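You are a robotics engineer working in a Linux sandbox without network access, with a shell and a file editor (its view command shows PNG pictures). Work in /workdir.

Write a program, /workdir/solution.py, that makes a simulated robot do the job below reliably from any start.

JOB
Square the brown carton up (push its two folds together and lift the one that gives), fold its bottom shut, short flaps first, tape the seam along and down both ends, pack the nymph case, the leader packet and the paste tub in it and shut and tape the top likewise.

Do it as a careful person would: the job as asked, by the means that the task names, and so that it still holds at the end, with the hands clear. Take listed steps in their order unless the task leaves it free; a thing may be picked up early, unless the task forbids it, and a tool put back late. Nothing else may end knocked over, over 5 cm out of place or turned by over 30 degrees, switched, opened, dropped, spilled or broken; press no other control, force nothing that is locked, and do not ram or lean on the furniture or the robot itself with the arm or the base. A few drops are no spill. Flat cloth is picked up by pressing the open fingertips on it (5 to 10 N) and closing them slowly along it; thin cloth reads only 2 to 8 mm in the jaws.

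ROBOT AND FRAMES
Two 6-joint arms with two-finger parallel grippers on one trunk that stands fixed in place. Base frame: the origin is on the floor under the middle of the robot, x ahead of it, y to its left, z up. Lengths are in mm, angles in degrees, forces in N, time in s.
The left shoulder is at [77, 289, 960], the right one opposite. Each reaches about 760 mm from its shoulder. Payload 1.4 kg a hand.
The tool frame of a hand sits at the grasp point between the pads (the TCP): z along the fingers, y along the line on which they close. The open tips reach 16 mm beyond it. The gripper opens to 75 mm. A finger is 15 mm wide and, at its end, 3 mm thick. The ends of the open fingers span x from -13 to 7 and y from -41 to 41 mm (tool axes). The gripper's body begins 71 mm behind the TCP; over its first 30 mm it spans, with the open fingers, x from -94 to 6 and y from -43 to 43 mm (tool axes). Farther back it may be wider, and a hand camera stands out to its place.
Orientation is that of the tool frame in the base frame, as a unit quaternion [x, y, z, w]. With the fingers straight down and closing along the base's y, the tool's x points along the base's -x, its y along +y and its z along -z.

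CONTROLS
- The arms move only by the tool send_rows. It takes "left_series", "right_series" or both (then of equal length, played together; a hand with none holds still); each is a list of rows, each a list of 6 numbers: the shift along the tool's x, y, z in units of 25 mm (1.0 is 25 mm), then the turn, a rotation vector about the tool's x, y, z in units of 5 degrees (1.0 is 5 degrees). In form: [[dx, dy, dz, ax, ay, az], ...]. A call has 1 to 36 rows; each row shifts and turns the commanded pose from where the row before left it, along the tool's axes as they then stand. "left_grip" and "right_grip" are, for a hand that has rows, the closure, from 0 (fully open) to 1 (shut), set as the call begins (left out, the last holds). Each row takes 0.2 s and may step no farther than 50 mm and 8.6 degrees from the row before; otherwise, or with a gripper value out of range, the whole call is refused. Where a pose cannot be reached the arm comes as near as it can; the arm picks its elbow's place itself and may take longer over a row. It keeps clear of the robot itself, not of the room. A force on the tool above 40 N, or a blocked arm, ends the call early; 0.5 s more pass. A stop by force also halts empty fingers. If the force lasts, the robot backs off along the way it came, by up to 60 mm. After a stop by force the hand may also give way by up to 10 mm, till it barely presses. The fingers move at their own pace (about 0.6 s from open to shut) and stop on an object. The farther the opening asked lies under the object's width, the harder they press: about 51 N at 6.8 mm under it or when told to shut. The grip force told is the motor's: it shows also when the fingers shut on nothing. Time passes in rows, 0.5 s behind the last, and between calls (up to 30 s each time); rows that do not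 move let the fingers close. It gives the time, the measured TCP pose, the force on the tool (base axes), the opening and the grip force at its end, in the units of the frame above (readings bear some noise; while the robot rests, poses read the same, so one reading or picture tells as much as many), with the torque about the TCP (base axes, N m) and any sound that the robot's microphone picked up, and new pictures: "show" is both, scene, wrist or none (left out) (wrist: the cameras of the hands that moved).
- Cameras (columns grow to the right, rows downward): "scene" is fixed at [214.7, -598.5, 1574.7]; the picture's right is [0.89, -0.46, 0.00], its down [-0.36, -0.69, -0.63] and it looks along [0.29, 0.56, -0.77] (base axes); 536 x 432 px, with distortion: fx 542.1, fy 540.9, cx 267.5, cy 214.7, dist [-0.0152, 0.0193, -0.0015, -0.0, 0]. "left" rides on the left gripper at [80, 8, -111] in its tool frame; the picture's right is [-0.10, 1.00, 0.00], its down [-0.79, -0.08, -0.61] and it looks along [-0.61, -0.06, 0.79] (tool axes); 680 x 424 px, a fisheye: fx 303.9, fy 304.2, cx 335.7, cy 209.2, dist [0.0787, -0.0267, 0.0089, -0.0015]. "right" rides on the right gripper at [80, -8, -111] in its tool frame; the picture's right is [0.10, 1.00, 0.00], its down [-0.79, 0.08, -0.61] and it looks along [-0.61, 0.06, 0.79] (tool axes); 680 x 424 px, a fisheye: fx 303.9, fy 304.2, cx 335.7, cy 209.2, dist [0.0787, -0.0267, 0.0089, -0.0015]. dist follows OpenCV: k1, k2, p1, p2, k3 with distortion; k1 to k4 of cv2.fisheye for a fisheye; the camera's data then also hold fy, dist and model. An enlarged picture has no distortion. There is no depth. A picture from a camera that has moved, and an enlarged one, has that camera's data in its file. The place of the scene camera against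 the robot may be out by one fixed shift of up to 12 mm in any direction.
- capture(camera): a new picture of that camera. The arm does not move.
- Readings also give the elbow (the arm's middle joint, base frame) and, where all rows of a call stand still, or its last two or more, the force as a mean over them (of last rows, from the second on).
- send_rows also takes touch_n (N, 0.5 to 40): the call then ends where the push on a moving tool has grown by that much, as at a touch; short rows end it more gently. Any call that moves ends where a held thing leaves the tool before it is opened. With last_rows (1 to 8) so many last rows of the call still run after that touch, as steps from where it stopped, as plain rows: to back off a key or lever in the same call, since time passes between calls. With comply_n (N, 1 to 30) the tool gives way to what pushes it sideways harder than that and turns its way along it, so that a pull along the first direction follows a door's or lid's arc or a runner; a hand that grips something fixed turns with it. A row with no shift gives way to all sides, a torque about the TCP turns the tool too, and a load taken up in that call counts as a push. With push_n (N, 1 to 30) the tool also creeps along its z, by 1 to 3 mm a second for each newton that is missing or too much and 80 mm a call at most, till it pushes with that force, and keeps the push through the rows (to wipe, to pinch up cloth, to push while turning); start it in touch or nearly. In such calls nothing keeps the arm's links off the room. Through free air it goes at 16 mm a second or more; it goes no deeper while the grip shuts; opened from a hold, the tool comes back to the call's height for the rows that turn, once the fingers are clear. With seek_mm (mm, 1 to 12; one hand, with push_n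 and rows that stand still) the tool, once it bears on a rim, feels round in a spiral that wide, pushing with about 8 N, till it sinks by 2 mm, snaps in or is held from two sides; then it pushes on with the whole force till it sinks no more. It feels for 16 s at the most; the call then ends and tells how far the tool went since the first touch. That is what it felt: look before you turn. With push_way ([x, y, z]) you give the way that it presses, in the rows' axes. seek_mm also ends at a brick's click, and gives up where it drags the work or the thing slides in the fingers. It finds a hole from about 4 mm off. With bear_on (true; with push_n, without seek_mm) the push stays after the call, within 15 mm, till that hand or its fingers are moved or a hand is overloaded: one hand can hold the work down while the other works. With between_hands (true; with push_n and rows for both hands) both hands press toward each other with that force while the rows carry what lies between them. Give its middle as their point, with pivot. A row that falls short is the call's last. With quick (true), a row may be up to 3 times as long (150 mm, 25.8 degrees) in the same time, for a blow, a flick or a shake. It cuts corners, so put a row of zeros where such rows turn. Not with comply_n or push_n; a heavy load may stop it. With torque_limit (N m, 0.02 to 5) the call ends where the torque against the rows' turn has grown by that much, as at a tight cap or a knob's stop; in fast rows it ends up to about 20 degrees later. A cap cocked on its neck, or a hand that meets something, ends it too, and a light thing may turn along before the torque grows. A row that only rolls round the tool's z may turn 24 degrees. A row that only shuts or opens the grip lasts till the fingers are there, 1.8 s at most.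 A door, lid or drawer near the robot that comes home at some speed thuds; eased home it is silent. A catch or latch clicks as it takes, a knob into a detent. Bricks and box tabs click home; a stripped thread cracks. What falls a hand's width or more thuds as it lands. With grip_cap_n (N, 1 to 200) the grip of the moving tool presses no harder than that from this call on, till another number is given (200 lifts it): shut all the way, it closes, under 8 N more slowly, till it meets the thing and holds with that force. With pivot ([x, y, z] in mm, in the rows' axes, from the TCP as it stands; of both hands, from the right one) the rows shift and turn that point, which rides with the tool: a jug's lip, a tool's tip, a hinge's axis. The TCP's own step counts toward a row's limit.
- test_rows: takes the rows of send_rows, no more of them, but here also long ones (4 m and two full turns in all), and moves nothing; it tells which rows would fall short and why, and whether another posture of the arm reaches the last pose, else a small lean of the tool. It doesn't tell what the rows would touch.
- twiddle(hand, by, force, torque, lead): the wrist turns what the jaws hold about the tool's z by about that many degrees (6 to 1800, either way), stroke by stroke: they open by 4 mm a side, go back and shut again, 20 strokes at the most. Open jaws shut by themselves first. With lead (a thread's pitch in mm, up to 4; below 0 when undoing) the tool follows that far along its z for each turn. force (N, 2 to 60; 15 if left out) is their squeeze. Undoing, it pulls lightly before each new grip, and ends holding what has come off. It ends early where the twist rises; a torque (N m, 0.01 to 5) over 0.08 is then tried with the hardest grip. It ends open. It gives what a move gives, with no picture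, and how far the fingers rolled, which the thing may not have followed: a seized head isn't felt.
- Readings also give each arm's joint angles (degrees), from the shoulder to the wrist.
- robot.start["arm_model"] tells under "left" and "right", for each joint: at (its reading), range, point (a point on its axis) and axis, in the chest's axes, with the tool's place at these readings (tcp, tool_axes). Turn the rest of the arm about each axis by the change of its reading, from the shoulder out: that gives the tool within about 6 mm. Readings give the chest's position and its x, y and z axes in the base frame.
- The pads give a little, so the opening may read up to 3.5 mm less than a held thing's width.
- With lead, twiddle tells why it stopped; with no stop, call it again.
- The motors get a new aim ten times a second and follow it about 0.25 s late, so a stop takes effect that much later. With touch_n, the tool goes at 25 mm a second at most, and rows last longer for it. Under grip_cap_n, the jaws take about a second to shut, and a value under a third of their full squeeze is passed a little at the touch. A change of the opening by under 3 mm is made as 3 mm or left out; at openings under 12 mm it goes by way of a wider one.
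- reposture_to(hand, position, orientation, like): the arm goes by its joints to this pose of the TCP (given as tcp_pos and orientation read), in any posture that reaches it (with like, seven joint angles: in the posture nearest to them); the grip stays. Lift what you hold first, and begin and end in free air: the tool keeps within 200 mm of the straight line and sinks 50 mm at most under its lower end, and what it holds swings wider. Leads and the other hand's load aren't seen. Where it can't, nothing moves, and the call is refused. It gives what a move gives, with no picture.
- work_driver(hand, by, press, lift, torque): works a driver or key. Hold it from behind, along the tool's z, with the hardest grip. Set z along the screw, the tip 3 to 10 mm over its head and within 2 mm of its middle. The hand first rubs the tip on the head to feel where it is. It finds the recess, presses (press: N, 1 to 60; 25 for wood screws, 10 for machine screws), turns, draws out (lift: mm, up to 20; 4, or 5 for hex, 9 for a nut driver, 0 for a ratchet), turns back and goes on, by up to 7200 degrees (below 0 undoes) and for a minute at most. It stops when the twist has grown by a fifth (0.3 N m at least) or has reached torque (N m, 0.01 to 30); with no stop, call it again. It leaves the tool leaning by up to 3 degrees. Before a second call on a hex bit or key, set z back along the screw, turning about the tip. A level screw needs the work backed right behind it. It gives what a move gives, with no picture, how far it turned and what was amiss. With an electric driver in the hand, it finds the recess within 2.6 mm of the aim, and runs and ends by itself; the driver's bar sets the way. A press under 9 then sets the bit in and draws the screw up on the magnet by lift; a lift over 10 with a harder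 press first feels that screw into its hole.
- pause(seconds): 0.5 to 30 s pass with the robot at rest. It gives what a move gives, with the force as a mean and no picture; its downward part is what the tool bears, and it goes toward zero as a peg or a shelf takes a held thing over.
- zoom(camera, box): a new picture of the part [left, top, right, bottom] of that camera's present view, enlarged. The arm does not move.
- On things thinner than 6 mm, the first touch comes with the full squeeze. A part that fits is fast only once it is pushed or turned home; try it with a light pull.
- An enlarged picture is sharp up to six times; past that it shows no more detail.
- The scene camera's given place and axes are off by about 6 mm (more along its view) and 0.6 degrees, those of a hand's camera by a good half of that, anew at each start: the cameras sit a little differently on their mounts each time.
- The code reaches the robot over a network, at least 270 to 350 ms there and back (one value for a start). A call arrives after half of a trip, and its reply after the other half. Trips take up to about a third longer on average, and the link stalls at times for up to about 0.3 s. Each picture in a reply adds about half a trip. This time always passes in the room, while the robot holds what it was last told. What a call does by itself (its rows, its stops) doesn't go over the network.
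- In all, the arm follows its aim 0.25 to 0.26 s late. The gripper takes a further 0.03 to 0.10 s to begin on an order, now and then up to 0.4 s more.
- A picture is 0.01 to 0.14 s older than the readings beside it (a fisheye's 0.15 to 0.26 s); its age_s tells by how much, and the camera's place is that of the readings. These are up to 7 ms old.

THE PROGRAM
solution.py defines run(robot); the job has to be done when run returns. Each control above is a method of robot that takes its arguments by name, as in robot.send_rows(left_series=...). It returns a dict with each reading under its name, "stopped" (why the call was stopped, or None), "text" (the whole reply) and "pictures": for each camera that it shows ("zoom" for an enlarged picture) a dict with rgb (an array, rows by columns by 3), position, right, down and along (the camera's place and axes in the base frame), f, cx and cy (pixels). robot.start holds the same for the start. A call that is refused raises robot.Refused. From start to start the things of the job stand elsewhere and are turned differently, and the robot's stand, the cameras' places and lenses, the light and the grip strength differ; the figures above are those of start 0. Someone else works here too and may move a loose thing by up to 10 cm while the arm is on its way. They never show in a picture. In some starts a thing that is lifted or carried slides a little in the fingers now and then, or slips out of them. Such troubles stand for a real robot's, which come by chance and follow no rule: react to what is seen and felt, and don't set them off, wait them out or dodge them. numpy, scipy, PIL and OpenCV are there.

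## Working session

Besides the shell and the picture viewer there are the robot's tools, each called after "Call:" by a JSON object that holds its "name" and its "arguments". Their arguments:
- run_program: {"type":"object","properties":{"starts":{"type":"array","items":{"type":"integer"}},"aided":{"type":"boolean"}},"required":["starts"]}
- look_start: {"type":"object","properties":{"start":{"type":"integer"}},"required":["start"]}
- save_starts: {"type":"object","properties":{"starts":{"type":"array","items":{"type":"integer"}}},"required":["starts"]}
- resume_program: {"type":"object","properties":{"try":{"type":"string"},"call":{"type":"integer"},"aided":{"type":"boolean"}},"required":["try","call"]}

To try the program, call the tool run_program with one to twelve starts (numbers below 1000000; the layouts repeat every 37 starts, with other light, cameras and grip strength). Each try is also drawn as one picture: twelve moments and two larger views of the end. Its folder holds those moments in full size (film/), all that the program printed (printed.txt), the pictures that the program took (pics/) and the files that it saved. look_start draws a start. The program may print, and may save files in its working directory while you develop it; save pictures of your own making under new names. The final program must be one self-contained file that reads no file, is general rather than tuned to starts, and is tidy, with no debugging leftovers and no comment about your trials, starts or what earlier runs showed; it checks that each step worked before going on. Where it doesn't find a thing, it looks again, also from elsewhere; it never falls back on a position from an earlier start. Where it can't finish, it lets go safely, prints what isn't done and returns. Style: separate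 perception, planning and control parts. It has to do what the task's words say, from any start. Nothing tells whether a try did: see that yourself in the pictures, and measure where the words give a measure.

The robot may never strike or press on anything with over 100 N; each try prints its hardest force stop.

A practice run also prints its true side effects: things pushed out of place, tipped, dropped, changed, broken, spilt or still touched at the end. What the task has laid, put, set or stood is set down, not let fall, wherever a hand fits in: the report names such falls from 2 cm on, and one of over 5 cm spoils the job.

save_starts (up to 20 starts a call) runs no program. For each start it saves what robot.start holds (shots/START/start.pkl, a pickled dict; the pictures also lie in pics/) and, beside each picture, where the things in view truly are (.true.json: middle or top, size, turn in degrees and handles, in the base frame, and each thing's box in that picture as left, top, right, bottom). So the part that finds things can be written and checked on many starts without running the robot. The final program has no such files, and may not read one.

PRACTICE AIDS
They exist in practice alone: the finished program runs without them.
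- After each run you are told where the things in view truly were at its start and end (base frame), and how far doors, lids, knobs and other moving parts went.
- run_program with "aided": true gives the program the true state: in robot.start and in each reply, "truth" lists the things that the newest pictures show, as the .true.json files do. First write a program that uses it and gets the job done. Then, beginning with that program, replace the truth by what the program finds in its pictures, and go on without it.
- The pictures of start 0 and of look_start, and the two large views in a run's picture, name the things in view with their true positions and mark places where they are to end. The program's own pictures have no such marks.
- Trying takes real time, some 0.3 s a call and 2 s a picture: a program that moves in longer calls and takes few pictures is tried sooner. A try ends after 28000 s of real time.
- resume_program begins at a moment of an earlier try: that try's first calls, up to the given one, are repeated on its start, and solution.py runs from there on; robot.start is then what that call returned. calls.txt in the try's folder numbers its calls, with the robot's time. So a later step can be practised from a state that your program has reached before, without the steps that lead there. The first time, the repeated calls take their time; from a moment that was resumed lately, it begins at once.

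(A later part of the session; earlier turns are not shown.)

```bash
cd /workdir/dev; sed -n 1,420p job.py
```

```text
# ---------------------------------------------------------------- control: the steps of the job

SHUT = {h: 1.0 for h in HANDS}


def closure(width):
    return float(np.clip(1 - width / 75, 0, 1))


class Bench:
    """Knows where things are and looks again when they are needed."""

    def __init__(self, rig):
        self.rig = rig
        self.ground = self.flat = self.gun = self.carton = self.spot = None
        self.items, self.views = {}, []

    def watch(self, poses):
        with contextlib.suppress(Stuck):
            self.rig.travel(poses, {h: 0.0 for h in poses})
        return [self.rig.view(h) for h in poses]

    def overview(self, stations, hands=HANDS):
        return [view for station in stations for view in self.watch({h: surveying(h, *station) for h in hands})]

    def survey(self):
        views, found = [], dict.fromkeys(LOOKS)
        for stations in OVERVIEWS:
            views += self.overview(stations)
            found = {name: find(views, name, guess) for name, guess in found.items()}
            missing = [name for name, T in found.items() if T is None]
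            if not missing:
                break
        else:
            raise Stuck(f'the {missing[0]} is not to be seen')
        self.ground = Ground(views, found)
        self.flat, self.gun, self.items = found.pop(FLAT), found.pop(GUN), found
        self.spot = work_spot(self.ground.edge, self.ground.back)

    def gun_footprint(self):
        return apply(self.gun, GUN_OUTLINE)[:, :2]

    def see(self, what, finder, target, hands=HANDS):
        """Looks at a place, then from elsewhere, then over the whole table, till the finder gives a result."""
        looks = [(self.watch, poses) for poses in viewpoints(hands, target)]
        for look, *how in looks + [(self.overview, stations, hands) for stations in OVERVIEWS]:
            self.views = look(*how)
            found = finder(self.views)
            if found is not None:
                return found
        raise Stuck(f'the {what} is not to be seen')

    def see_lying(self, name, guess, hands):
        return self.see(name, lambda views: find(views, name, guess), apply(guess, MIDDLE[name]), hands)

    def see_flat(self):
        self.flat = self.see_lying(FLAT, self.flat, HANDS)
        return self.flat

    def see_gun(self):
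        self.gun = self.see_lying(GUN, self.gun, ('left',))
        return self.gun

    def see_item(self, name):
        self.items[name] = self.see_lying(name, self.items[name], ('right',))
        return self.items[name]

    def see_squared(self):
        """Tells whether the flat carton has become a tube."""
        tube = Carton(lying_tube(self.flat))
        found = self.see('carton', lambda views: fit_carton(views, tube) or find(views, FLAT, self.flat), pos(tube.pose) + 30 * Z)
        if isinstance(found, Carton):
            self.flat, self.carton = None, found
        return self.flat is None

    def see_carton(self, *others, **changes):
        """Finds the carton as it should be after these changes, or else in one of the other states."""
        guesses = self.carton._replace(**changes), *others

        def finder(views):
            return next(filter(None, (fit_carton(views, guess) for guess in guesses)), None)

        self.carton = self.see('carton', finder, pos(guesses[0].pose) + 30 * Z)
        return self.carton

    def see_tape(self):
        """The share of the near end, the seam and the far end that shows tape, once the carton has been seen."""
        C = self.carton.pose
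        behind = watching('left', apply(C, (HALF_LONG, 0, 20)), heading(C[:3, 0]) - 125, 55, 260)
        return tape_seen(self.views + self.watch({'left': behind}), self.carton)

    def room(self, points, beside=()):
        """How far these points lie from the table's edge and from all that stands on it but the things named."""
        others = [footprint(A, SIZE[n]) for n, A in self.items.items() if n not in beside]
        if self.flat is not None and 'carton' not in beside:
            others.append(footprint(self.flat, FLAT_SIZE))
        if self.carton is not None:
            others.append(footprint(self.carton.pose, (220, 160)))
        return min([self.ground.room(points)] + [distance(points, other) for other in others])


class Items:
    """Handles the three items with the right hand."""

    def __init__(self, rig, bench):
        self.rig, self.bench = rig, bench

    def outline(self, name):
        return footprint(self.bench.items[name], SIZE[name])

    def drag_nearer(self, name):
        """Draws an item that is too far to grasp toward the arm, with the fingertips on its top."""
        rig, A = self.rig, self.bench.items[name]
        v = drag_way(name, A, lambda points: self.bench.room(points, [name]))
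        log('drag', name, I(pos(A)), I(v), round(self.bench.room(self.outline(name) + v[:2], [name])))  #DEV
        rig.travel({'right': drag_pose(name, A, 60)}, {'right': 1})
        rig.settle({'right': drag_pose(name, A, 15)}, tries=1)
        rig.drag({'right': [drag_pose(name, shifted(A, t * v)) for t in np.linspace(0, 1, 5)]})
        self.bench.items[name] = shifted(A, v)

    def pick(self, name, offset=0.0):
        """Takes an item; returns the hand's pose in the item's frame."""
        rig, bench, width = self.rig, self.bench, SIZE[name][1]
        A = bench.see_item(name)
        for _ in range(8):
            G = item_grasp(name, A, offset)
            if G is None:
                self.drag_nearer(name)
                A = bench.see_item(name)
                continue
            rig.travel({'right': up(G, 60)}, {'right': 0})
            rig.settle({'right': up(G, 45)}, tries=1)
            seen = find([rig.view('right')], name, A)
            if seen is None:
                rig.lift('right', 80)
                A = bench.see_item(name)
                continue
            moved, A = gap(A, seen), seen
            bench.items[name] = A
            if moved[0] > 20 or moved[1] > 15 or item_grasp(name, A, offset) is None:
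                continue
            G = A @ min(item_grasps(name, offset), key=lambda T: gap(A @ T, G)[1])
            rig.settle({'right': up(G, 22)}, tries=1)
            if not rig.go('right', G, step=10) and abs(rig.grip('right', 1, 25) - width) < 6:
                rig.go('right', up(G, 45), step=15)
                if abs(rig.width('right') - width) < 6:
                    return inv(A) @ G
            rig.grip('right', 0)
            rig.lift('right', 70)
            A = bench.see_item(name)
        raise Stuck(f'the {name} could not be picked up')

    def holding(self, name):
        return abs(self.rig.width('right') - SIZE[name][1]) < 6

    def carry(self, name, *stations):
        """Carries the held item through these poses; tells whether it is still held."""
        for T in stations:
            self.rig.go('right', *by_joints('right', self.rig.aim('right'), T), step=25)
            if not self.holding(name):
                self.bench.items[name][:2, 3] = tip_of(self.rig.pose('right'))[:2]
                self.rig.lift('right', 40)
                return False
        return True

    def place_for(self, name, zone, grasp):
        """A place outside the zone for an item, and the room round it."""
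        def room(points):
            return min(self.bench.room(points, [name]), distance(points, zone))

        return free_place(name, self.bench.items[name], grasp, room)

    def set_down(self, name, B, grasp):
        rig = self.rig
        if self.carry(name, up(B @ grasp, 45)):
            rig.settle({'right': up(B @ grasp, 15)}, tries=1)
            rig.go('right', up(B @ grasp, -3), step=8)
            self.bench.items[name] = B
            rig.grip('right', 0)
            rig.go('right', up(B @ grasp, 45))
            rig.lift('right', 35)

    def set_aside(self, name, zone):
        grasp = self.pick(name)
        B, _ = self.place_for(name, zone, grasp)
        log('aside', name, show(self.bench.items[name]), show(B), round(_))  #DEV
        self.set_down(name, B, grasp)

    def clear(self, zone):
        """Brings all items within reach, but away from where the carton will be handled."""
        bench, items, moved = self.bench, self.bench.items, set()
        for _ in range(16):
            names = sorted(items, key=lambda n: np.linalg.norm(pos(items[n]) - shoulder('right')))
            grasps = {n: item_grasp(n, items[n], STOWAGE[n][0]) for n in names}
            near, far = [n for n in names if grasps[n] is not None], [n for n in names if grasps[n] is None]
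            needed = [zone]
            for k, n in enumerate(far):
                v = drag_way(n, items[n], lambda points: bench.room(points, near + far[:k + 1]))
                needed += [self.outline(n) + t * v[:2] for t in np.linspace(0, 1, 6)]
            needed = np.vstack(needed)
            blocking = [n for n in near if distance(self.outline(n), needed) < 12]
            if blocking:
                name = blocking[0]
                if self.place_for(name, needed, inv(items[name]) @ grasps[name])[1] < 18:
                    name = next((n for n in near if n != name and n not in moved), name)
                self.set_aside(name, needed)
                moved.add(name)
            elif far:
                name = far[0]
                bench.see_item(name)
                self.drag_nearer(name)
            else:
                return
            bench.see_item(name)
        raise Stuck('the items could not be brought within reach and out of the way')

    def lower(self, name, depth):
        """Lowers the held item into the carton, where it should rest with the fingertips at this depth."""
        rig, bench = self.rig, self.bench
        rig.settle({'right': stowing_pose(name, bench.carton.pose, 150)}, tries=1, step=15)
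        bench.carton = follow_carton(rig.view('right'), bench.carton)[0] or bench.carton
        C = bench.carton.pose
        if rig.go('right', *[stowing_pose(name, C, z) for z in (150, 110, 66)], step=15, touch_n=14):
            return False
        rig.settle({'right': stowing_pose(name, C, 66)})
        if not rig.go('right', *[stowing_pose(name, C, z) for z in (30, depth + 10)], step=10, touch_n=14):
            rig.touch('right', -16 * Z, 5)
        return rig.tip('right', C)[2] < depth + 30

    def stow(self, name):
        """Lays an item on the carton's middle strip, which the short flaps leave free."""
        rig, bench = self.rig, self.bench
        offset, _, _, foot = STOWAGE[name]
        for _ in range(3):
            C = bench.carton.pose
            rig.travel({'left': parked('left')})
            grasp = self.pick(name, offset)
            over = stowing_pose(name, C, 150)
            beside = [reachable('right', tip_at(vec(C[0, 3] + 5, C[1, 3] - 195, z), rig.aim('right')[:3, :3]))
                      for z in (TABLE + 75, tip_of(over)[2])]
            if not self.carry(name, *beside, over):
                continue
            if not any(self.lower(name, foot + SIZE[name][2] - GRIP_DEPTH) for _ in range(3)):
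                self.carry(name, over, *beside[::-1])
                self.set_down(name, bench.items[name], grasp)
                bench.see_carton()
                continue
            C = bench.carton.pose
            log('stowed', name, I(rig.tip('right', C)))  #DEV
            rig.grip('right', closure(SIZE[name][1] + 10))
            rig.go('right', *[stowing_pose(name, C, z) for z in (30, 100, 150)], step=20)
            del bench.items[name]
            bench.see_carton()
            return
        raise Stuck(f'the {name} could not be packed')


class Gun:
    """Handles the tape gun with the left hand."""

    def __init__(self, rig, bench):
        self.rig, self.bench = rig, bench
        self.home = self.ready = None
        self.in_hand = self.blind = False
        self.free_trim = np.eye(4)
        self.bias, self.slip = np.zeros(4), np.zeros(3)

    def take(self, grasp):
        """Grips the gun where it was last seen; tells whether that worked."""
        rig, bench, U = self.rig, self.bench, self.bench.gun
        rig.travel({'left': up(U @ grasp, 90)}, {'left': 0})
        rig.settle({'left': up(U @ grasp, 60)}, tries=1)
        seen = find([rig.view('left')], GUN, U)
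        if seen is not None and gap(seen @ grasp, U @ grasp)[0] < 30:
            bench.gun = U = seen
            rig.settle({'left': up(U @ grasp, 40)}, tries=1)
            self.free_trim = rig.trim['left']
            self.in_hand = not rig.go('left', U @ grasp, step=15) and 17 < rig.grip('left', 1) < 27
        if not self.in_hand:
            rig.grip('left', 0)
            rig.lift('left', 90)
        return self.in_hand

    def check(self, stopped):
        """Raises if the last move was stopped or has lost the gun."""
        if self.rig.width('left') < 15:
            self.in_hand = False
            self.rig.trim['left'] = self.free_trim
            raise Dropped('the tape gun slipped out of the fingers')
        if stopped:
            raise Stuck('the tape gun was stopped')

    def release(self, U, grasp):
        rig = self.rig
        rig.trim['left'] = self.free_trim
        rig.go('left', up(U @ grasp, -2), step=10)
        rig.grip('left', 0.2)
        self.in_hand, self.bench.gun = False, U
        rig.go('left', up(U @ grasp, 50), reachable('left', up(U @ grasp, 110)))

    def bearing(self, U, grasp):
        return loaded('left', U @ grasp, [(GUN_WEIGHT * Z, apply(U, (-130, 48, 0)))])

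    def lay(self, goal):
        """Moves the lying gun to another place on the table."""
        rig, bench = self.rig, self.bench
        for _ in range(8):
            off = gap(bench.see_gun() @ pose(GUN_MIDDLE), goal @ pose(GUN_MIDDLE))
            if off[0] < 22 and off[1] < 10:
                return
            grasp, way = gun_move(bench.ground.back, bench.gun, goal)
            if grasp is None:
                raise Stuck('the tape gun lies out of reach')
            if self.take(grasp):
                way = gun_way(bench.ground.back, bench.gun, up(way[-1], -12))
                rig.go('left', *[self.bearing(U, grasp) for U in way], step=20, turn=5)
                self.release(up(rig.aim('left') @ inv(grasp), -12) if rig.last['stopped'] else up(way[-1], -12), grasp)
        raise Stuck('the tape gun could not be laid in place')

    def lay_ready(self):
        if self.home is None:
            self.home = self.bench.see_gun()
            self.ready = gun_ready(self.bench.ground.edge, self.bench.ground.back, self.home)
        self.lay(self.ready)

    def carry(self, *stations):
        for T in stations:
            self.check(self.rig.go('left', *by_joints('left', self.rig.aim('left'), T), step=20, turn=6))

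    def roller(self, C):
        """Where the readings put the roller on the carton, and the gun's pitch."""
        U = inv(C) @ self.rig.pose('left') @ inv(TAPING_GRASP)
        return np.r_[pos(U), heading((-U[0, 0], -U[2, 0]))]

    def to(self, C, x, z, pitch, push=(0, 0), step=8.0, pressed=None, within=None):
        """Moves the roller in the seam's plane; what it misses across the push is made up next time."""
        goal, free = vec(x, 0, z, pitch), vec(pressed != 'wall', 1, pressed != 'top', 1)
        for _ in range(1 if within is None else 5):
            aim = goal + self.bias
            self.check(self.rig.go('left', taping_pose(C, aim[:3], aim[3], push), step=step, turn=4))
            missed = goal - self.roller(C)
            if np.abs((1 - free) * missed).max() > 22:
                raise Stuck('the roller has run off the carton')
            self.bias = np.clip(self.bias + 0.6 * free * missed, -35, 35)
            if pressed == 'top':
                self.bias[2] += np.clip(self.rig.last['left_force'][2] + push[1] + 2, -4, 8)
            if within is None or np.abs(free * missed)[:3].max() < within:
                return
        if np.abs(free * missed)[:3].max() > 2 * within + 3:
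            raise Stuck('the roller is held up')

    def sighted(self, resting=True, in_view=True):
        """The carton's frame, shifted so that the readings give the roller's true place in it."""
        rig, bench = self.rig, self.bench
        carton, fit = follow_carton(rig.view('right'), bench.carton)
        if carton is None and self.blind:
            raise Stuck('the carton has not stayed in place')
        bench.carton, self.blind = carton or bench.carton, carton is None
        C, U = bench.carton.pose, shifted(rig.true_pose('left') @ inv(TAPING_GRASP), self.slip)
        if resting:
            U[2, 3] = C[2, 3] + SHUT_FACE + ROLLER - 1
        seen = find_roller(fit, U, resting) if carton and in_view else None
        spy_roller(rig, C, U, seen)  #DEV
        seen = pos(U) if seen is None else seen
        self.slip += seen - pos(U)
        return shifted(C, pos(rig.pose('left') @ inv(TAPING_GRASP)) - seen)

    def tape(self):
        """Lays one strip up the near end, along the seam and down the far end, and cuts it.

        Tells for each of these three parts whether the tape was heard to run off the roll unbroken.
        """
        rig, C = self.rig, self.bench.carton.pose
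        wall, top = HALF_LONG + BOARD + ROLLER, SHUT_FACE + ROLLER
        self.bias, self.slip, self.blind = np.zeros(4), vec(0, 0, 3), False
        self.carry(self.bearing(up(self.bench.gun, 150), TAPING_GRASP), taping_pose(C, (45, 155, 120), 82))
        self.check(rig.go('left', taping_pose(C, (-95, 105, 115), 88), step=25))
        self.to(C, -85, 100, 84, step=15)
        C = self.sighted(resting=False, in_view=False)
        self.to(C, -80, 80, 82, within=6)
        C = self.sighted(resting=False)
        self.to(C, -130, 76, 80, step=12)
        self.to(C, -130, 40, 80)
        self.to(C, -129, 4, 79, step=12, within=4)
        rig.listen()
        self.to(C, -wall, 4, 79, (4, 0), 6, 'wall')
        self.to(C, -wall, 20, 80, (4, 1.5), 8, 'wall')
        start = rig.listen()
        self.to(C, -wall, 42, 80, (4, 1.5), 8, 'wall')
        near = rig.listen()
        self.to(C, -wall, 56, 82, (1.5, 0), 8, 'wall')
        self.to(C, -110, top + 13, 87, within=6)
        self.to(C, -89, top + 11, 92, within=5)
        lifted = self.bias[2]
        self.to(C, -88, top, 92, (0, -8), 8, 'top')
        for x in (-84, -56, -28):
            C = self.sighted()
            self.to(C, x, top, 92, (2.5, -8), 8, 'top')
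        self.leave_seam()
        for x, pitch, *lead in ((-3, 83, 8, 0), (22, 70, 6, 2), (46, 59, 1, 6), (68, 49, -2, 4)):
            C = self.sighted(in_view=x < 0)
            self.slip += C[:3, :3] @ vec(-2, -1.3, 0)
            self.bias[1:3] += lead
            self.to(C, x, top, pitch, (2.5, -7), 8, 'top')
        self.steady()
        C = self.sighted()
        self.to(C, 92, top, 40, (2.5, -6), 8, 'top')
        C = self.sighted()
        self.to(C, 100, top, 38, (2.5, -6), 8, 'top', within=9)
        self.bias[2] = lifted
        self.to(C, wall + 10, top + 4, 38, within=7)
        self.to(C, wall + 13, 36, 38, within=6)
        along = rig.listen()
        self.to(C, wall, 36, 38, (-4, 0), 8, 'wall')
        for z in (20, 6):
            self.to(C, wall, z, 38, (-4, -1), 8, 'wall')
        far = rig.listen()
        for pitch in (45, 55, 63):
            self.to(C, wall, 6, pitch, (-4, 0), 8, 'wall')
            if rig.heard.endswith('snap'):
```

```bash
cd /workdir/dev; sed -n 421,840p job.py; cat main.py resume.py; cd ..; cat b.sh mk.sh
```

```text
                break
        log('tape', start, '|', near, '|', along, '|', far, '|', rig.heard, pitch)  #DEV
        self.to(C, wall + 22, 12, pitch)
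        self.to(C, wall + 18, 100, 72, step=20)
        rig.lift('right', 90, step=20)
        return vec('rip' in start + near, 'rip' in along and 'snap' not in near + along, 'rip' in far) > 0

    def leave_seam(self):
        """Once the tape holds the flaps, the right hand makes way."""
        C = self.bench.carton.pose
        self.rig.go('right', hold_pose(C, SHUT_FACE + 12, 18), step=12)
        self.rig.go('right', hold_pose(C, SHUT_FACE + 18, -90), step=20)

    def steady(self):
        """The right hand holds the carton beside the seam, against the push on the far end."""
        C = self.bench.carton.pose
        self.rig.go('right', shifted(steady_pose(C, 25), -50 * C[:3, 1]), steady_pose(C, 18), step=20)
        self.rig.go('right', steady_pose(C, 0, 12), step=10)

    def retreat(self):
        """Takes the roller away from the carton after a stop."""
        C = self.bench.carton.pose
        x, _, z = pos(inv(C) @ self.rig.true_pose('left') @ inv(TAPING_GRASP))
        self.rig.nudge('left', 25 * np.sign(x) * (abs(x) > HALF_LONG) * C[:3, 0] + 5 * Z, step=10)
        self.rig.lift('left', max(30, 110 - z), step=15)

    def put_down(self):
        self.carry(*[self.bearing(up(self.ready, height), TAPING_GRASP) for height in (185, 20)])
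        self.release(self.ready, TAPING_GRASP)


class Job:
    def __init__(self, robot):
        self.rig = Rig(robot)
        self.bench = Bench(self.rig)
        self.items = Items(self.rig, self.bench)
        self.gun = Gun(self.rig, self.bench)

    def place(self, z, turned=0.0):
        x, y, yaw = self.bench.spot
        return placed(x, y, z, yaw + turned)

    def flat_place(self):
        y = min(self.bench.gun_footprint()[:, 1].min() - FOLD - 130, 70)
        return placed(min(np.clip(self.bench.spot[0] + 45, 0, 445), self.bench.ground.back - 135), y, TABLE, 0)

    def make_room(self):
        self.bench.survey()
        F, goal = self.bench.flat, self.flat_place()
        swept = [footprint(blend(F, goal, t), FLAT_SIZE) for t in np.linspace(0.3, 1, 8)]
        fingers = footprint(goal @ pose((0, -FOLD - 25, 0)), (90, 60))
        self.items.clear(np.vstack(swept + [fingers, footprint(self.place(TABLE), (310, 240))]))

    def fetch_flat(self):
        """Slides the flat carton to where both hands reach its folds, with its bottom flaps near."""
        rig, goal = self.rig, self.flat_place()
        for _ in range(9):
            F = self.bench.see_flat()
            turn = -heading(F[:3, 0])
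            if gap(F, goal)[0] < 18 and abs(turn) < 6:
                return F
            turn = np.clip(turn, -50, 50)
            end = pose(pos(goal), rot(Z, turn) @ F[:3, :3])
            ahead = np.clip(372 - min(F[0, 3], goal[0, 3]) + 2 * abs(turn), -30, 38)
            at = {h: (F[:3, :3].T @ rot(Z, -turn / 2) @ vec(ahead, 92 * SIDE[h], 0))[:2] for h in HANDS}
            rig.travel({h: up(slide_pose(h, F, at[h]), 70) for h in HANDS}, SHUT)
            rig.settle({h: up(slide_pose(h, F, at[h]), 18) for h in HANDS}, tries=1)
            path = [short_of(self.bench.ground.back, blend(F, end, t), min(1, 3 * t)) for t in np.linspace(0, 1, 7)]
            rig.drag({h: [slide_pose(h, P, at[h]) for P in path] for h in HANDS})
            self.bench.flat = path[-1]
        raise Stuck('the flat carton could not be slid into reach')

    def meet_folds(self, F, height):
        """Brings the left fingertips to the foot of their fold and the right ones to the middle of theirs."""
        rig = self.rig

        def beside(clear, z):
            return {h: fold_pose(h, F, SIDE[h] * (FOLD + clear), z[h]) for h in HANDS}

        rig.travel(beside(16, dict(left=90, right=90)), SHUT)
        rig.settle(beside(16, dict(left=18, right=18)), tries=1)
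        level = {}
        for h, lift in (('left', 2.0), ('right', height)):
            rig.touch(h, -35 * Z)
            level[h] = min(rig.tip(h, F)[2], 6) + lift
            rig.nudge(h, 14 * Z)
        rig.move(beside(12, {h: level[h] + 2 for h in HANDS}), step=8)
        for inward in (4, 4, 12):
            steps = {h: Z * (level[h] - rig.tip(h, F)[2]) - inward * SIDE[h] * F[:3, 1] for h in HANDS}
            rig.move({h: shifted(rig.aim(h), steps[h]) for h in HANDS}, step=4)
        return {h: apply(inv(F), tip_of(rig.aim(h)))[1:] + (5 * SIDE[h], 0) for h in HANDS}

    def open_folds(self, F, height):
        """Pushes the two folds together, lifts the right one and leads its wall past upright."""
        rig, tips = self.rig, self.meet_folds(F, height)
        hinge = tips['right'] + (2 * HALF_SHORT, -4)

        def squeeze(hand, force, lift=0.0):
            push = -SIDE[hand] * force * F[:3, 1] - Z * (hand == 'left')
            return pressing(hand, fold_pose(hand, F, *tips[hand] + (0, lift * (hand == 'right'))), push)

        def span():
            return np.linalg.norm(rig.tip('left', F) - rig.tip('right', F))

        rig.follow({h: [squeeze(h, *p) for p in ((5, 0), (12, 0), (18, 5), (20, 24))] for h in HANDS}, step=4, turn=2)
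        held, opened = span(), False
        if held > 2 * FOLD - 35:
            rig.move({'left': squeeze('left', 12), 'right': squeeze('right', 16, 45)}, step=4, turn=2)
            log('folds', round(held), round(span()))  #DEV
            rig.move({'left': squeeze('left', 4), 'right': wall_pose(F, hinge, 45)}, step=4, turn=2)
            rig.go('right', wall_pose(F, hinge, 54), wall_pose(F, hinge, 62), step=8)
            opened = span() < held - 20
            log('folds', round(held), round(span()))  #DEV
        if opened:
            self.crease_corners(F, hinge)
        elif held > 2 * FOLD - 35:
            rig.follow({h: [squeeze(h, 10, 24), squeeze(h, 3, 3)] for h in HANDS}, step=8, turn=3)
        rig.move({h: up(shifted(rig.aim(h), 22 * SIDE[h] * F[:3, 1]), 12) for h in HANDS}, step=12)
        rig.move({h: reachable(h, fold_pose(h, F, SIDE[h] * (FOLD + 25), 190)) for h in HANDS})
        if opened and F[1, 3] < 50:
            ends = ((hinge[0] - 90, 170), (hinge[0] - 90, 50), (-40 - F[1, 3], 50), (-65 - F[1, 3], 60), (-80 - F[1, 3], 190))
            rig.go('right', *[fold_pose('right', F, y, z) for y, z in ends], step=15)
        return opened

    def crease_corners(self, F, hinge):
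        """Holds the walls well past upright, twice, so that they spring back to square."""
        for _ in range(2):
            self.rig.go('right', *[wall_pose(F, hinge, a) for a in np.linspace(65, 118, 11)])
            self.rig.wait(30)
            snap(self.rig, 'max')  #DEV
            self.rig.go('right', *[fold_pose('right', F, hinge[0] + y, z) for y, z in ((55, 170), (-90, 175), (-90, 120))], step=15)
            snap(self.rig, 'rest')  #DEV

    def square(self):
        for height in (8.0, 6.5, 9.5, 7.5, 5.0, 11.0, 8.5):
            if self.open_folds(self.fetch_flat(), height) and self.bench.see_squared():
                return
        raise Stuck('the carton did not square up')

    def let_go(self):
        """The right hand leaves the long flap that it pinches."""
        rig = self.rig
        rig.grip('right', 0.5)
        rig.go('right', backed(rig.aim('right'), 70), up(backed(rig.aim('right'), 70), 40))

    def raise_tube(self):
        """Stands the tube on its top flaps, turned ahead by as much as the folding turns it back."""
        rig, bench = self.rig, self.bench
        L, C = bench.carton.pose @ pose((bench.carton.offset(), 0, 0)), shifted(self.place(ON_FLAPS, 12), vec(-8, -20, 0))
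        rig.travel({'right': up(L @ FLAP_ENTRY, 55)}, {'right': 0.1})
        rig.settle({'right': up(L @ FLAP_ENTRY, 20)}, tries=1)
        rig.go('right', L @ FLAP_ENTRY, L @ upper_flap_grasp(25), step=12, turn=5)
        rig.grip('right', 1)
        log('pinch', rig.width('right'))  #DEV
        lifted = shifted(L, vec(0, 10, 50))
        path = [blend(lifted, up(C, 25), t) @ upper_flap_grasp(25 - 25 * t) for t in np.linspace(0, 1, 8)]
        states = [bench.carton, Carton(C @ pose((15, 0, 0)), 12.0)]
        if rig.pinching('right'):
            rig.go('right', path[0], step=10)
            rig.go('right', *path, step=20, turn=5)
        if rig.pinching('right'):
            rig.settle({'right': up(C, 18) @ upper_flap_grasp(0)}, tries=1)
            rig.go('right', C @ upper_flap_grasp(0), step=8)
            states.reverse()
        self.let_go()
        bench.carton = states[0]
        bench.see_carton(states[1])

    def stand_up(self):
        for _ in range(4):
            self.raise_tube()
            if self.bench.carton.standing():
                return
        raise Stuck('the carton could not be stood up')

    def align(self, within=(13, 3.5)):
        """Slides the carton back to the work spot between both hands, if it has wandered off."""
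        rig, bench = self.rig, self.bench

        def clamp(C, *how):
            return {h: sliding_pose(h, C, *how) for h in HANDS}

        for _ in range(3):
            C = bench.carton.pose
            goal = self.place(C[2, 3])
            if gap(C, goal)[0] < within[0] and gap(C, goal)[1] < within[1]:
                return
            rig.travel(clamp(C, 0, 45, 110), SHUT)
            rig.settle(clamp(C, 0, 18), tries=1, step=20)
            rig.move(clamp(C), step=6)
            rig.follow({h: [clamp(blend(C, goal, t), 8)[h] for t in np.linspace(0, 1, 4)] for h in HANDS}, step=8, turn=3)
            left, right = (rig.tip(h, goal) for h in HANDS)
            missed = placed((left[0] + right[0]) / 2 + 15, (left[1] + right[1]) / 2, 0, heading(left - right) - 90)
            rig.move(clamp(goal @ inv(missed), 8), step=6, turn=3)
            rig.follow({h: [clamp(goal, 0, 22)[h], clamp(goal, 0, 50, 120)[h]] for h in HANDS}, step=15)
            bench.see_carton(pose=goal)

    def splay(self):
        """Bends the long flaps outward, so that the short ones pass between them."""
        rig, C = self.rig, self.bench.carton.pose

        def tips(y, z):
            return {h: splay_pose(h, C, y, z) for h in HANDS}

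        rig.travel(tips(52, 150), SHUT)
        rig.settle(tips(52, 135), tries=1)
        for y, z, step in ((52, 96, 12), (84, 96, 6), (58, 100, 10), (58, 160, 30)):
            rig.move(tips(y, z), step=step)
        self.bench.see_carton()

    def start_shorts(self):
        """Bends the short flaps in one by one from above, as a squeeze would collapse the loose tube."""
        rig, bench = self.rig, self.bench
        for k, end in enumerate((1, -1)):
            for _ in range(4):
                carton = bench.carton
                first = min(carton.shorts[k], 0)
                if carton.shorts[k] > 22:
                    break
                rig.travel({'left': starting_pose(carton, end, first, lift=45, inward=-12), 'right': parked('right')}, SHUT)
                rig.settle({'left': starting_pose(carton, end, first, lift=22, inward=-12)}, tries=1)
                presses = zip((first + 5, 12, 20, 30, 45, 60, 72), (3, 5, 6, 6, 6, 6, 6))
                if not rig.go('left', *[starting_pose(carton, end, a, f, inward=5) for a, f in presses], step=4):
                    rig.wait(5)
                    rig.go('left', *[starting_pose(carton, end, a) for a in (60, 45, 30)], step=15)
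                rig.go('left', starting_pose(carton, end, 25, lift=50), step=15)
                squared = carton.pose @ pose(R=rot(Z, -0.6 * carton.shear))
                bench.see_carton(pose=squared, shear=2.0, shorts=tuple(np.where(np.arange(2) == k, 38, carton.shorts)))
            else:
                raise Stuck('a short flap does not bend in')

    def fold_shorts(self):
        """Folds both short flaps far past level, so that they spring back no farther than level."""
        rig, bench = self.rig, self.bench
        for _ in range(5):
            if min(bench.carton.shorts) > 85:
                return
            self.align((28, 10))
            C, now = bench.carton.pose, dict(zip(HANDS, bench.carton.shorts))
            rig.travel({h: short_pose(h, C, min(now[h], 60) - 22, lift=62) for h in HANDS}, SHUT)
            rig.settle({h: short_pose(h, C, now[h] - 22) for h in HANDS}, tries=1, step=15)
            angles = [*np.arange(min(now.values()) + 5, 141, 15), 150, 160]
            folds = {h: [short_pose(h, C, max(a, now[h]), np.interp(a, (0, 22, 75, 85, 140, 160), (0, 5.5, 5.5, 4, 4, 6))) for a in angles] for h in HANDS}
            if not rig.follow(folds, step=5):
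                rig.wait(20)
                rig.follow({h: [short_pose(h, C, a) for a in (130, 105, 80, 55)] for h in HANDS}, step=15)
            rig.move({h: short_pose(h, C, 55, lift=70) for h in HANDS}, step=20)
            if min(bench.see_carton(shorts=(98.0, 98.0)).shorts) < 40:
                self.splay()
        raise Stuck('the short flaps do not stay down')

    def fold_long(self, side, now):
        """Creases a long flap from above; the left hand keeps the carton from sliding away from the first."""
        rig, C = self.rig, self.bench.carton.pose
        backed_up, now = side < 0 and now < 15, min(now, 0)
        over = long_pose(C, side, now, lift=60 if side > 0 else 35, inward=-12)
        beside = sliding_pose('left', C, 0, 18)
        aside = [reachable('left', shifted(beside, v)) for v in (vec(15, 80, 25), vec(30, 170, 130))]
        rig.travel({'left': aside[1] if backed_up else parked('left'), 'right': over}, SHUT)
        if backed_up:
            rig.go('left', aside[0])
            rig.settle({'left': beside}, tries=1, step=20)
            rig.go('left', sliding_pose('left', C, 0, 1), step=8)
        rig.settle({'right': long_pose(C, side, now, lift=22, inward=-12)}, tries=1)
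        start = ((now + 2, 2), (now / 2 + 5, 4), (12, 6), (20, 8), (30, 8))
        rest = ((45, 8), (60, 8), (75, 8), (90, 8)) if side < 0 else ((45, 8), (60, 11), (72, 12), (82, 12))
        for presses in (start, rest):
            if rig.go('right', *[long_pose(C, side, a, f, inward=5 * (0 < a < (99 if side < 0 else 40))) for a, f in presses], step=8):
                break
            if backed_up and presses is start:
                rig.go('left', beside, *aside)
        rig.wait(5)
        rig.go('right', reachable('right', long_pose(C, side, 90, lift=85)), step=15)

    def fold_longs(self):
        bench = self.bench
        for _ in range(5):
            left, right = bench.carton.longs
            if min(left, right) >= 38:
                return
            self.align((28, 10))
            self.fold_long(*((-1, right) if right < 38 else (1, left)))
            bench.see_carton(longs=(left if right < 38 else 50.0, 50.0))
        raise Stuck('the long flaps do not fold in')

    def hold_longs(self):
        """Holds both long flaps down with the right hand; tells whether they are level."""
        rig, bench, C = self.rig, self.bench, self.bench.carton.pose
        aside = watching('left', pos(C) + 50 * Z, -62, 55, 450)
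        rig.travel({'left': aside, 'right': hold_pose(C, 130, 38)}, {'right': 1})
        rig.settle({'right': hold_pose(C, 110, 38)}, tries=1)
        rig.go('right', *[hold_pose(C, *p) for p in ((80, 35, 8), (65, 28, 12), (55, 18, 14), (49, 18, 14))], step=8)
        held = fit_carton([rig.view(h) for h in HANDS], bench.carton._replace(longs=(90.0, 90.0)))
        bench.carton = held or bench.carton
        return held is not None and held.shut()

    def tape_seam(self):
        """One go at taping; tells which of the strip's three parts were laid."""
        rig, gun = self.rig, self.gun
        laid = np.zeros(3, bool)
        gun.lay_ready()
        try:
            if self.hold_longs() and gun.take(TAPING_GRASP):
                laid = gun.tape()
                gun.put_down()
        except Dropped:
            rig.lift('left', 40)
        except Stuck:
            gun.retreat()
            gun.put_down()
        if rig.tip('right', self.bench.carton.pose)[2] < 100:
            rig.lift('right', 110, step=20)
        return laid

    def close_end(self):
        self.fold_shorts()
        heard = np.zeros(3, bool)
        for _ in range(4):
            self.fold_longs()
            self.align()
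            heard |= self.tape_seam()
            if self.bench.see_carton(longs=(90.0, 90.0) if heard.any() else (55.0, 55.0)).shut():
                seen = self.bench.see_tape()
                if np.where(np.isnan(seen), heard, seen > np.where(heard, 0.4, 0.75)).all():
                    return
        raise Stuck('the tape does not hold the seam')

    def close_bottom(self):
        self.start_shorts()
        self.close_end()

    def tip_over(self):
        """Tips the carton onto its far end with both hands."""
        rig, bench = self.rig, self.bench
        self.align((28, 10))
        C, (x, y, _) = bench.carton.pose, bench.spot
        end = placed(min(max(x - 25, 385), bench.ground.back - 181), y, TABLE, 5)

        def clamp(angle, force=0.0, clear=0.0, lift=0.0):
            return {h: up(clamp_pose(h, C, end, angle, force, clear), lift) for h in HANDS}

        rig.travel(clamp(0, 0, 18, 50), SHUT)
        rig.settle(clamp(0, 0, 18), tries=1, step=15)
        rig.move(clamp(0), step=5)
        angles = (0, 5, 10, 15, 22, 30, 38, 45, 52, 60, 66, 72, 78, 84, 90)
        rig.follow({h: [clamp(a, 12)[h] for a in angles] for h in HANDS}, step=8, turn=4)
        rig.move(clamp(90, 0, 18), step=6)
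        rig.move({h: reachable(h, T) for h, T in clamp(90, 0, 40, 60).items()})
        lying = end @ pose((LONG_HINGE + FLAP, 0, 103.5), rot(Y, -90))
        bench.see_carton(bench.carton, **Carton(lying, legs=90.0)._asdict())

    def set_upright(self):
        """Stands the carton from its end onto its bottom, with the left hand on a flap."""
        rig, bench = self.rig, self.bench
        N, C = swung(bench.carton.pose, -22), self.place(ON_BOTTOM)
        grasp = side_flap_grasp(N, C)
        rig.travel({'left': up(N @ backed(grasp, 48), 120), 'right': parked('right')}, {'left': 0.1})
        rig.settle({'left': N @ backed(grasp, 48)}, tries=1)
        rig.settle({'left': N @ grasp}, tries=1, step=12)
        rig.grip('left', 1)
        log('pinch', rig.width('left'))  #DEV
        states = [bench.carton, bench.carton._replace(pose=C)]
        if rig.pinching('left'):
            rig.go('left', *[righting(N, C, t) @ grasp for t in np.linspace(0, 1, 9)], step=15, turn=5)
        if rig.pinching('left'):
            rig.settle({'left': righting(N, C, 1) @ grasp}, tries=1)
            rig.go('left', C @ grasp, step=6)
            states.reverse()
        rig.grip('left', 0.5)
        rig.go('left', backed(rig.aim('left'), 45))
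        bench.carton = states[0]
        bench.see_carton(states[1])

    def turn_over(self):
        for _ in range(7):
            if not self.bench.carton.legs:
                self.tip_over()
            elif not self.bench.carton.standing():
                self.set_upright()
            else:
                return
        raise Stuck('the carton could not be turned over')

    def pack(self):
        self.splay()
        for name in (CASE, PACKET, TUB):
            self.items.stow(name)
        self.align()

    def withdraw(self):
        """Sets down the gun if it is held, lets go and parks both hands."""
        rig = self.rig
        if self.gun.in_hand:
            self.gun.put_down()
        for hand in HANDS:
            rig.grip(hand, 0.4)
            rig.lift(hand, np.clip(TABLE + 260 - rig.aim(hand)[2, 3], 0, 150))
        rig.travel({h: parked(h) for h in HANDS})

    def steps(self):
        return [('make room for the carton', self.make_room),
                ('square the carton up', self.square),
                ('stand it bottom up', self.stand_up),
                ('lay the tape gun ready', self.gun.lay_ready),
                ('shut and tape the bottom', self.close_bottom),
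                ('turn the carton over', self.turn_over),
                ('pack the items', self.pack),
                ('shut and tape the top', self.close_end),
                ('put the tape gun back', lambda: self.gun.lay(self.gun.home))]

def run(robot):
    import traceback, zlib
    job=Job(robot); steps=job.steps(); first=0
    if STATE:
        S=pickle.loads(zlib.decompress(bytes.fromhex(STATE))); first=S['k']
        job.rig.sent,job.rig.trim=S['sent'],S['trim']; job.gun.home,job.gun.ready=S['home'],S.get('ready')
        job.rig.calibration.mean,job.rig.calibration.covariance=S['cal']
        for k,v in S['bench'].items(): setattr(job.bench,k,v)
        if job.bench.carton is not None: job.bench.carton=Carton(*job.bench.carton)
        job.bench.ground=Ground.__new__(Ground); job.bench.ground.__dict__=dict(S['ground'],clearance=np.float32(S['ground']['clearance']))
    if 'experiment' in globals(): steps[first]=('exp',lambda: experiment(job))
    for k,(name,step) in list(enumerate(steps))[first:LAST]:
        b=job.bench
        if k:
            job.rig.wait(0.5)
            dump('state',dict(k=k,clock=job.rig.last['clock'],sent=job.rig.sent,trim=job.rig.trim,home=job.gun.home,ready=job.gun.ready,cal=(job.rig.calibration.mean,job.rig.calibration.covariance),
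                 ground=dict(b.ground.__dict__,clearance=np.int8(b.ground.clearance.clip(-40,40))),bench=dict(flat=b.flat,gun=b.gun,carton=None if b.carton is None else tuple(b.carton),spot=b.spot,items=b.items)))
        log('==',k,name)
        try: step()
        except Exception as e: log('!!',traceback.format_exc()[-600:]); print('failed',name,e); break
    else: log('== done')
    if LAST>8: job.withdraw()
STATE=''
LAST=9
#!/bin/bash
cd /workdir; python3 res.py "$@" && ./mk.sh geo things log cam shapes fit eyes spy plan rig job $EXP resume main
#!/bin/bash
cd /workdir; for f in "$@"; do cat dev/$f.py; echo; done > solution.py; python3 -m py_compile solution.py
```

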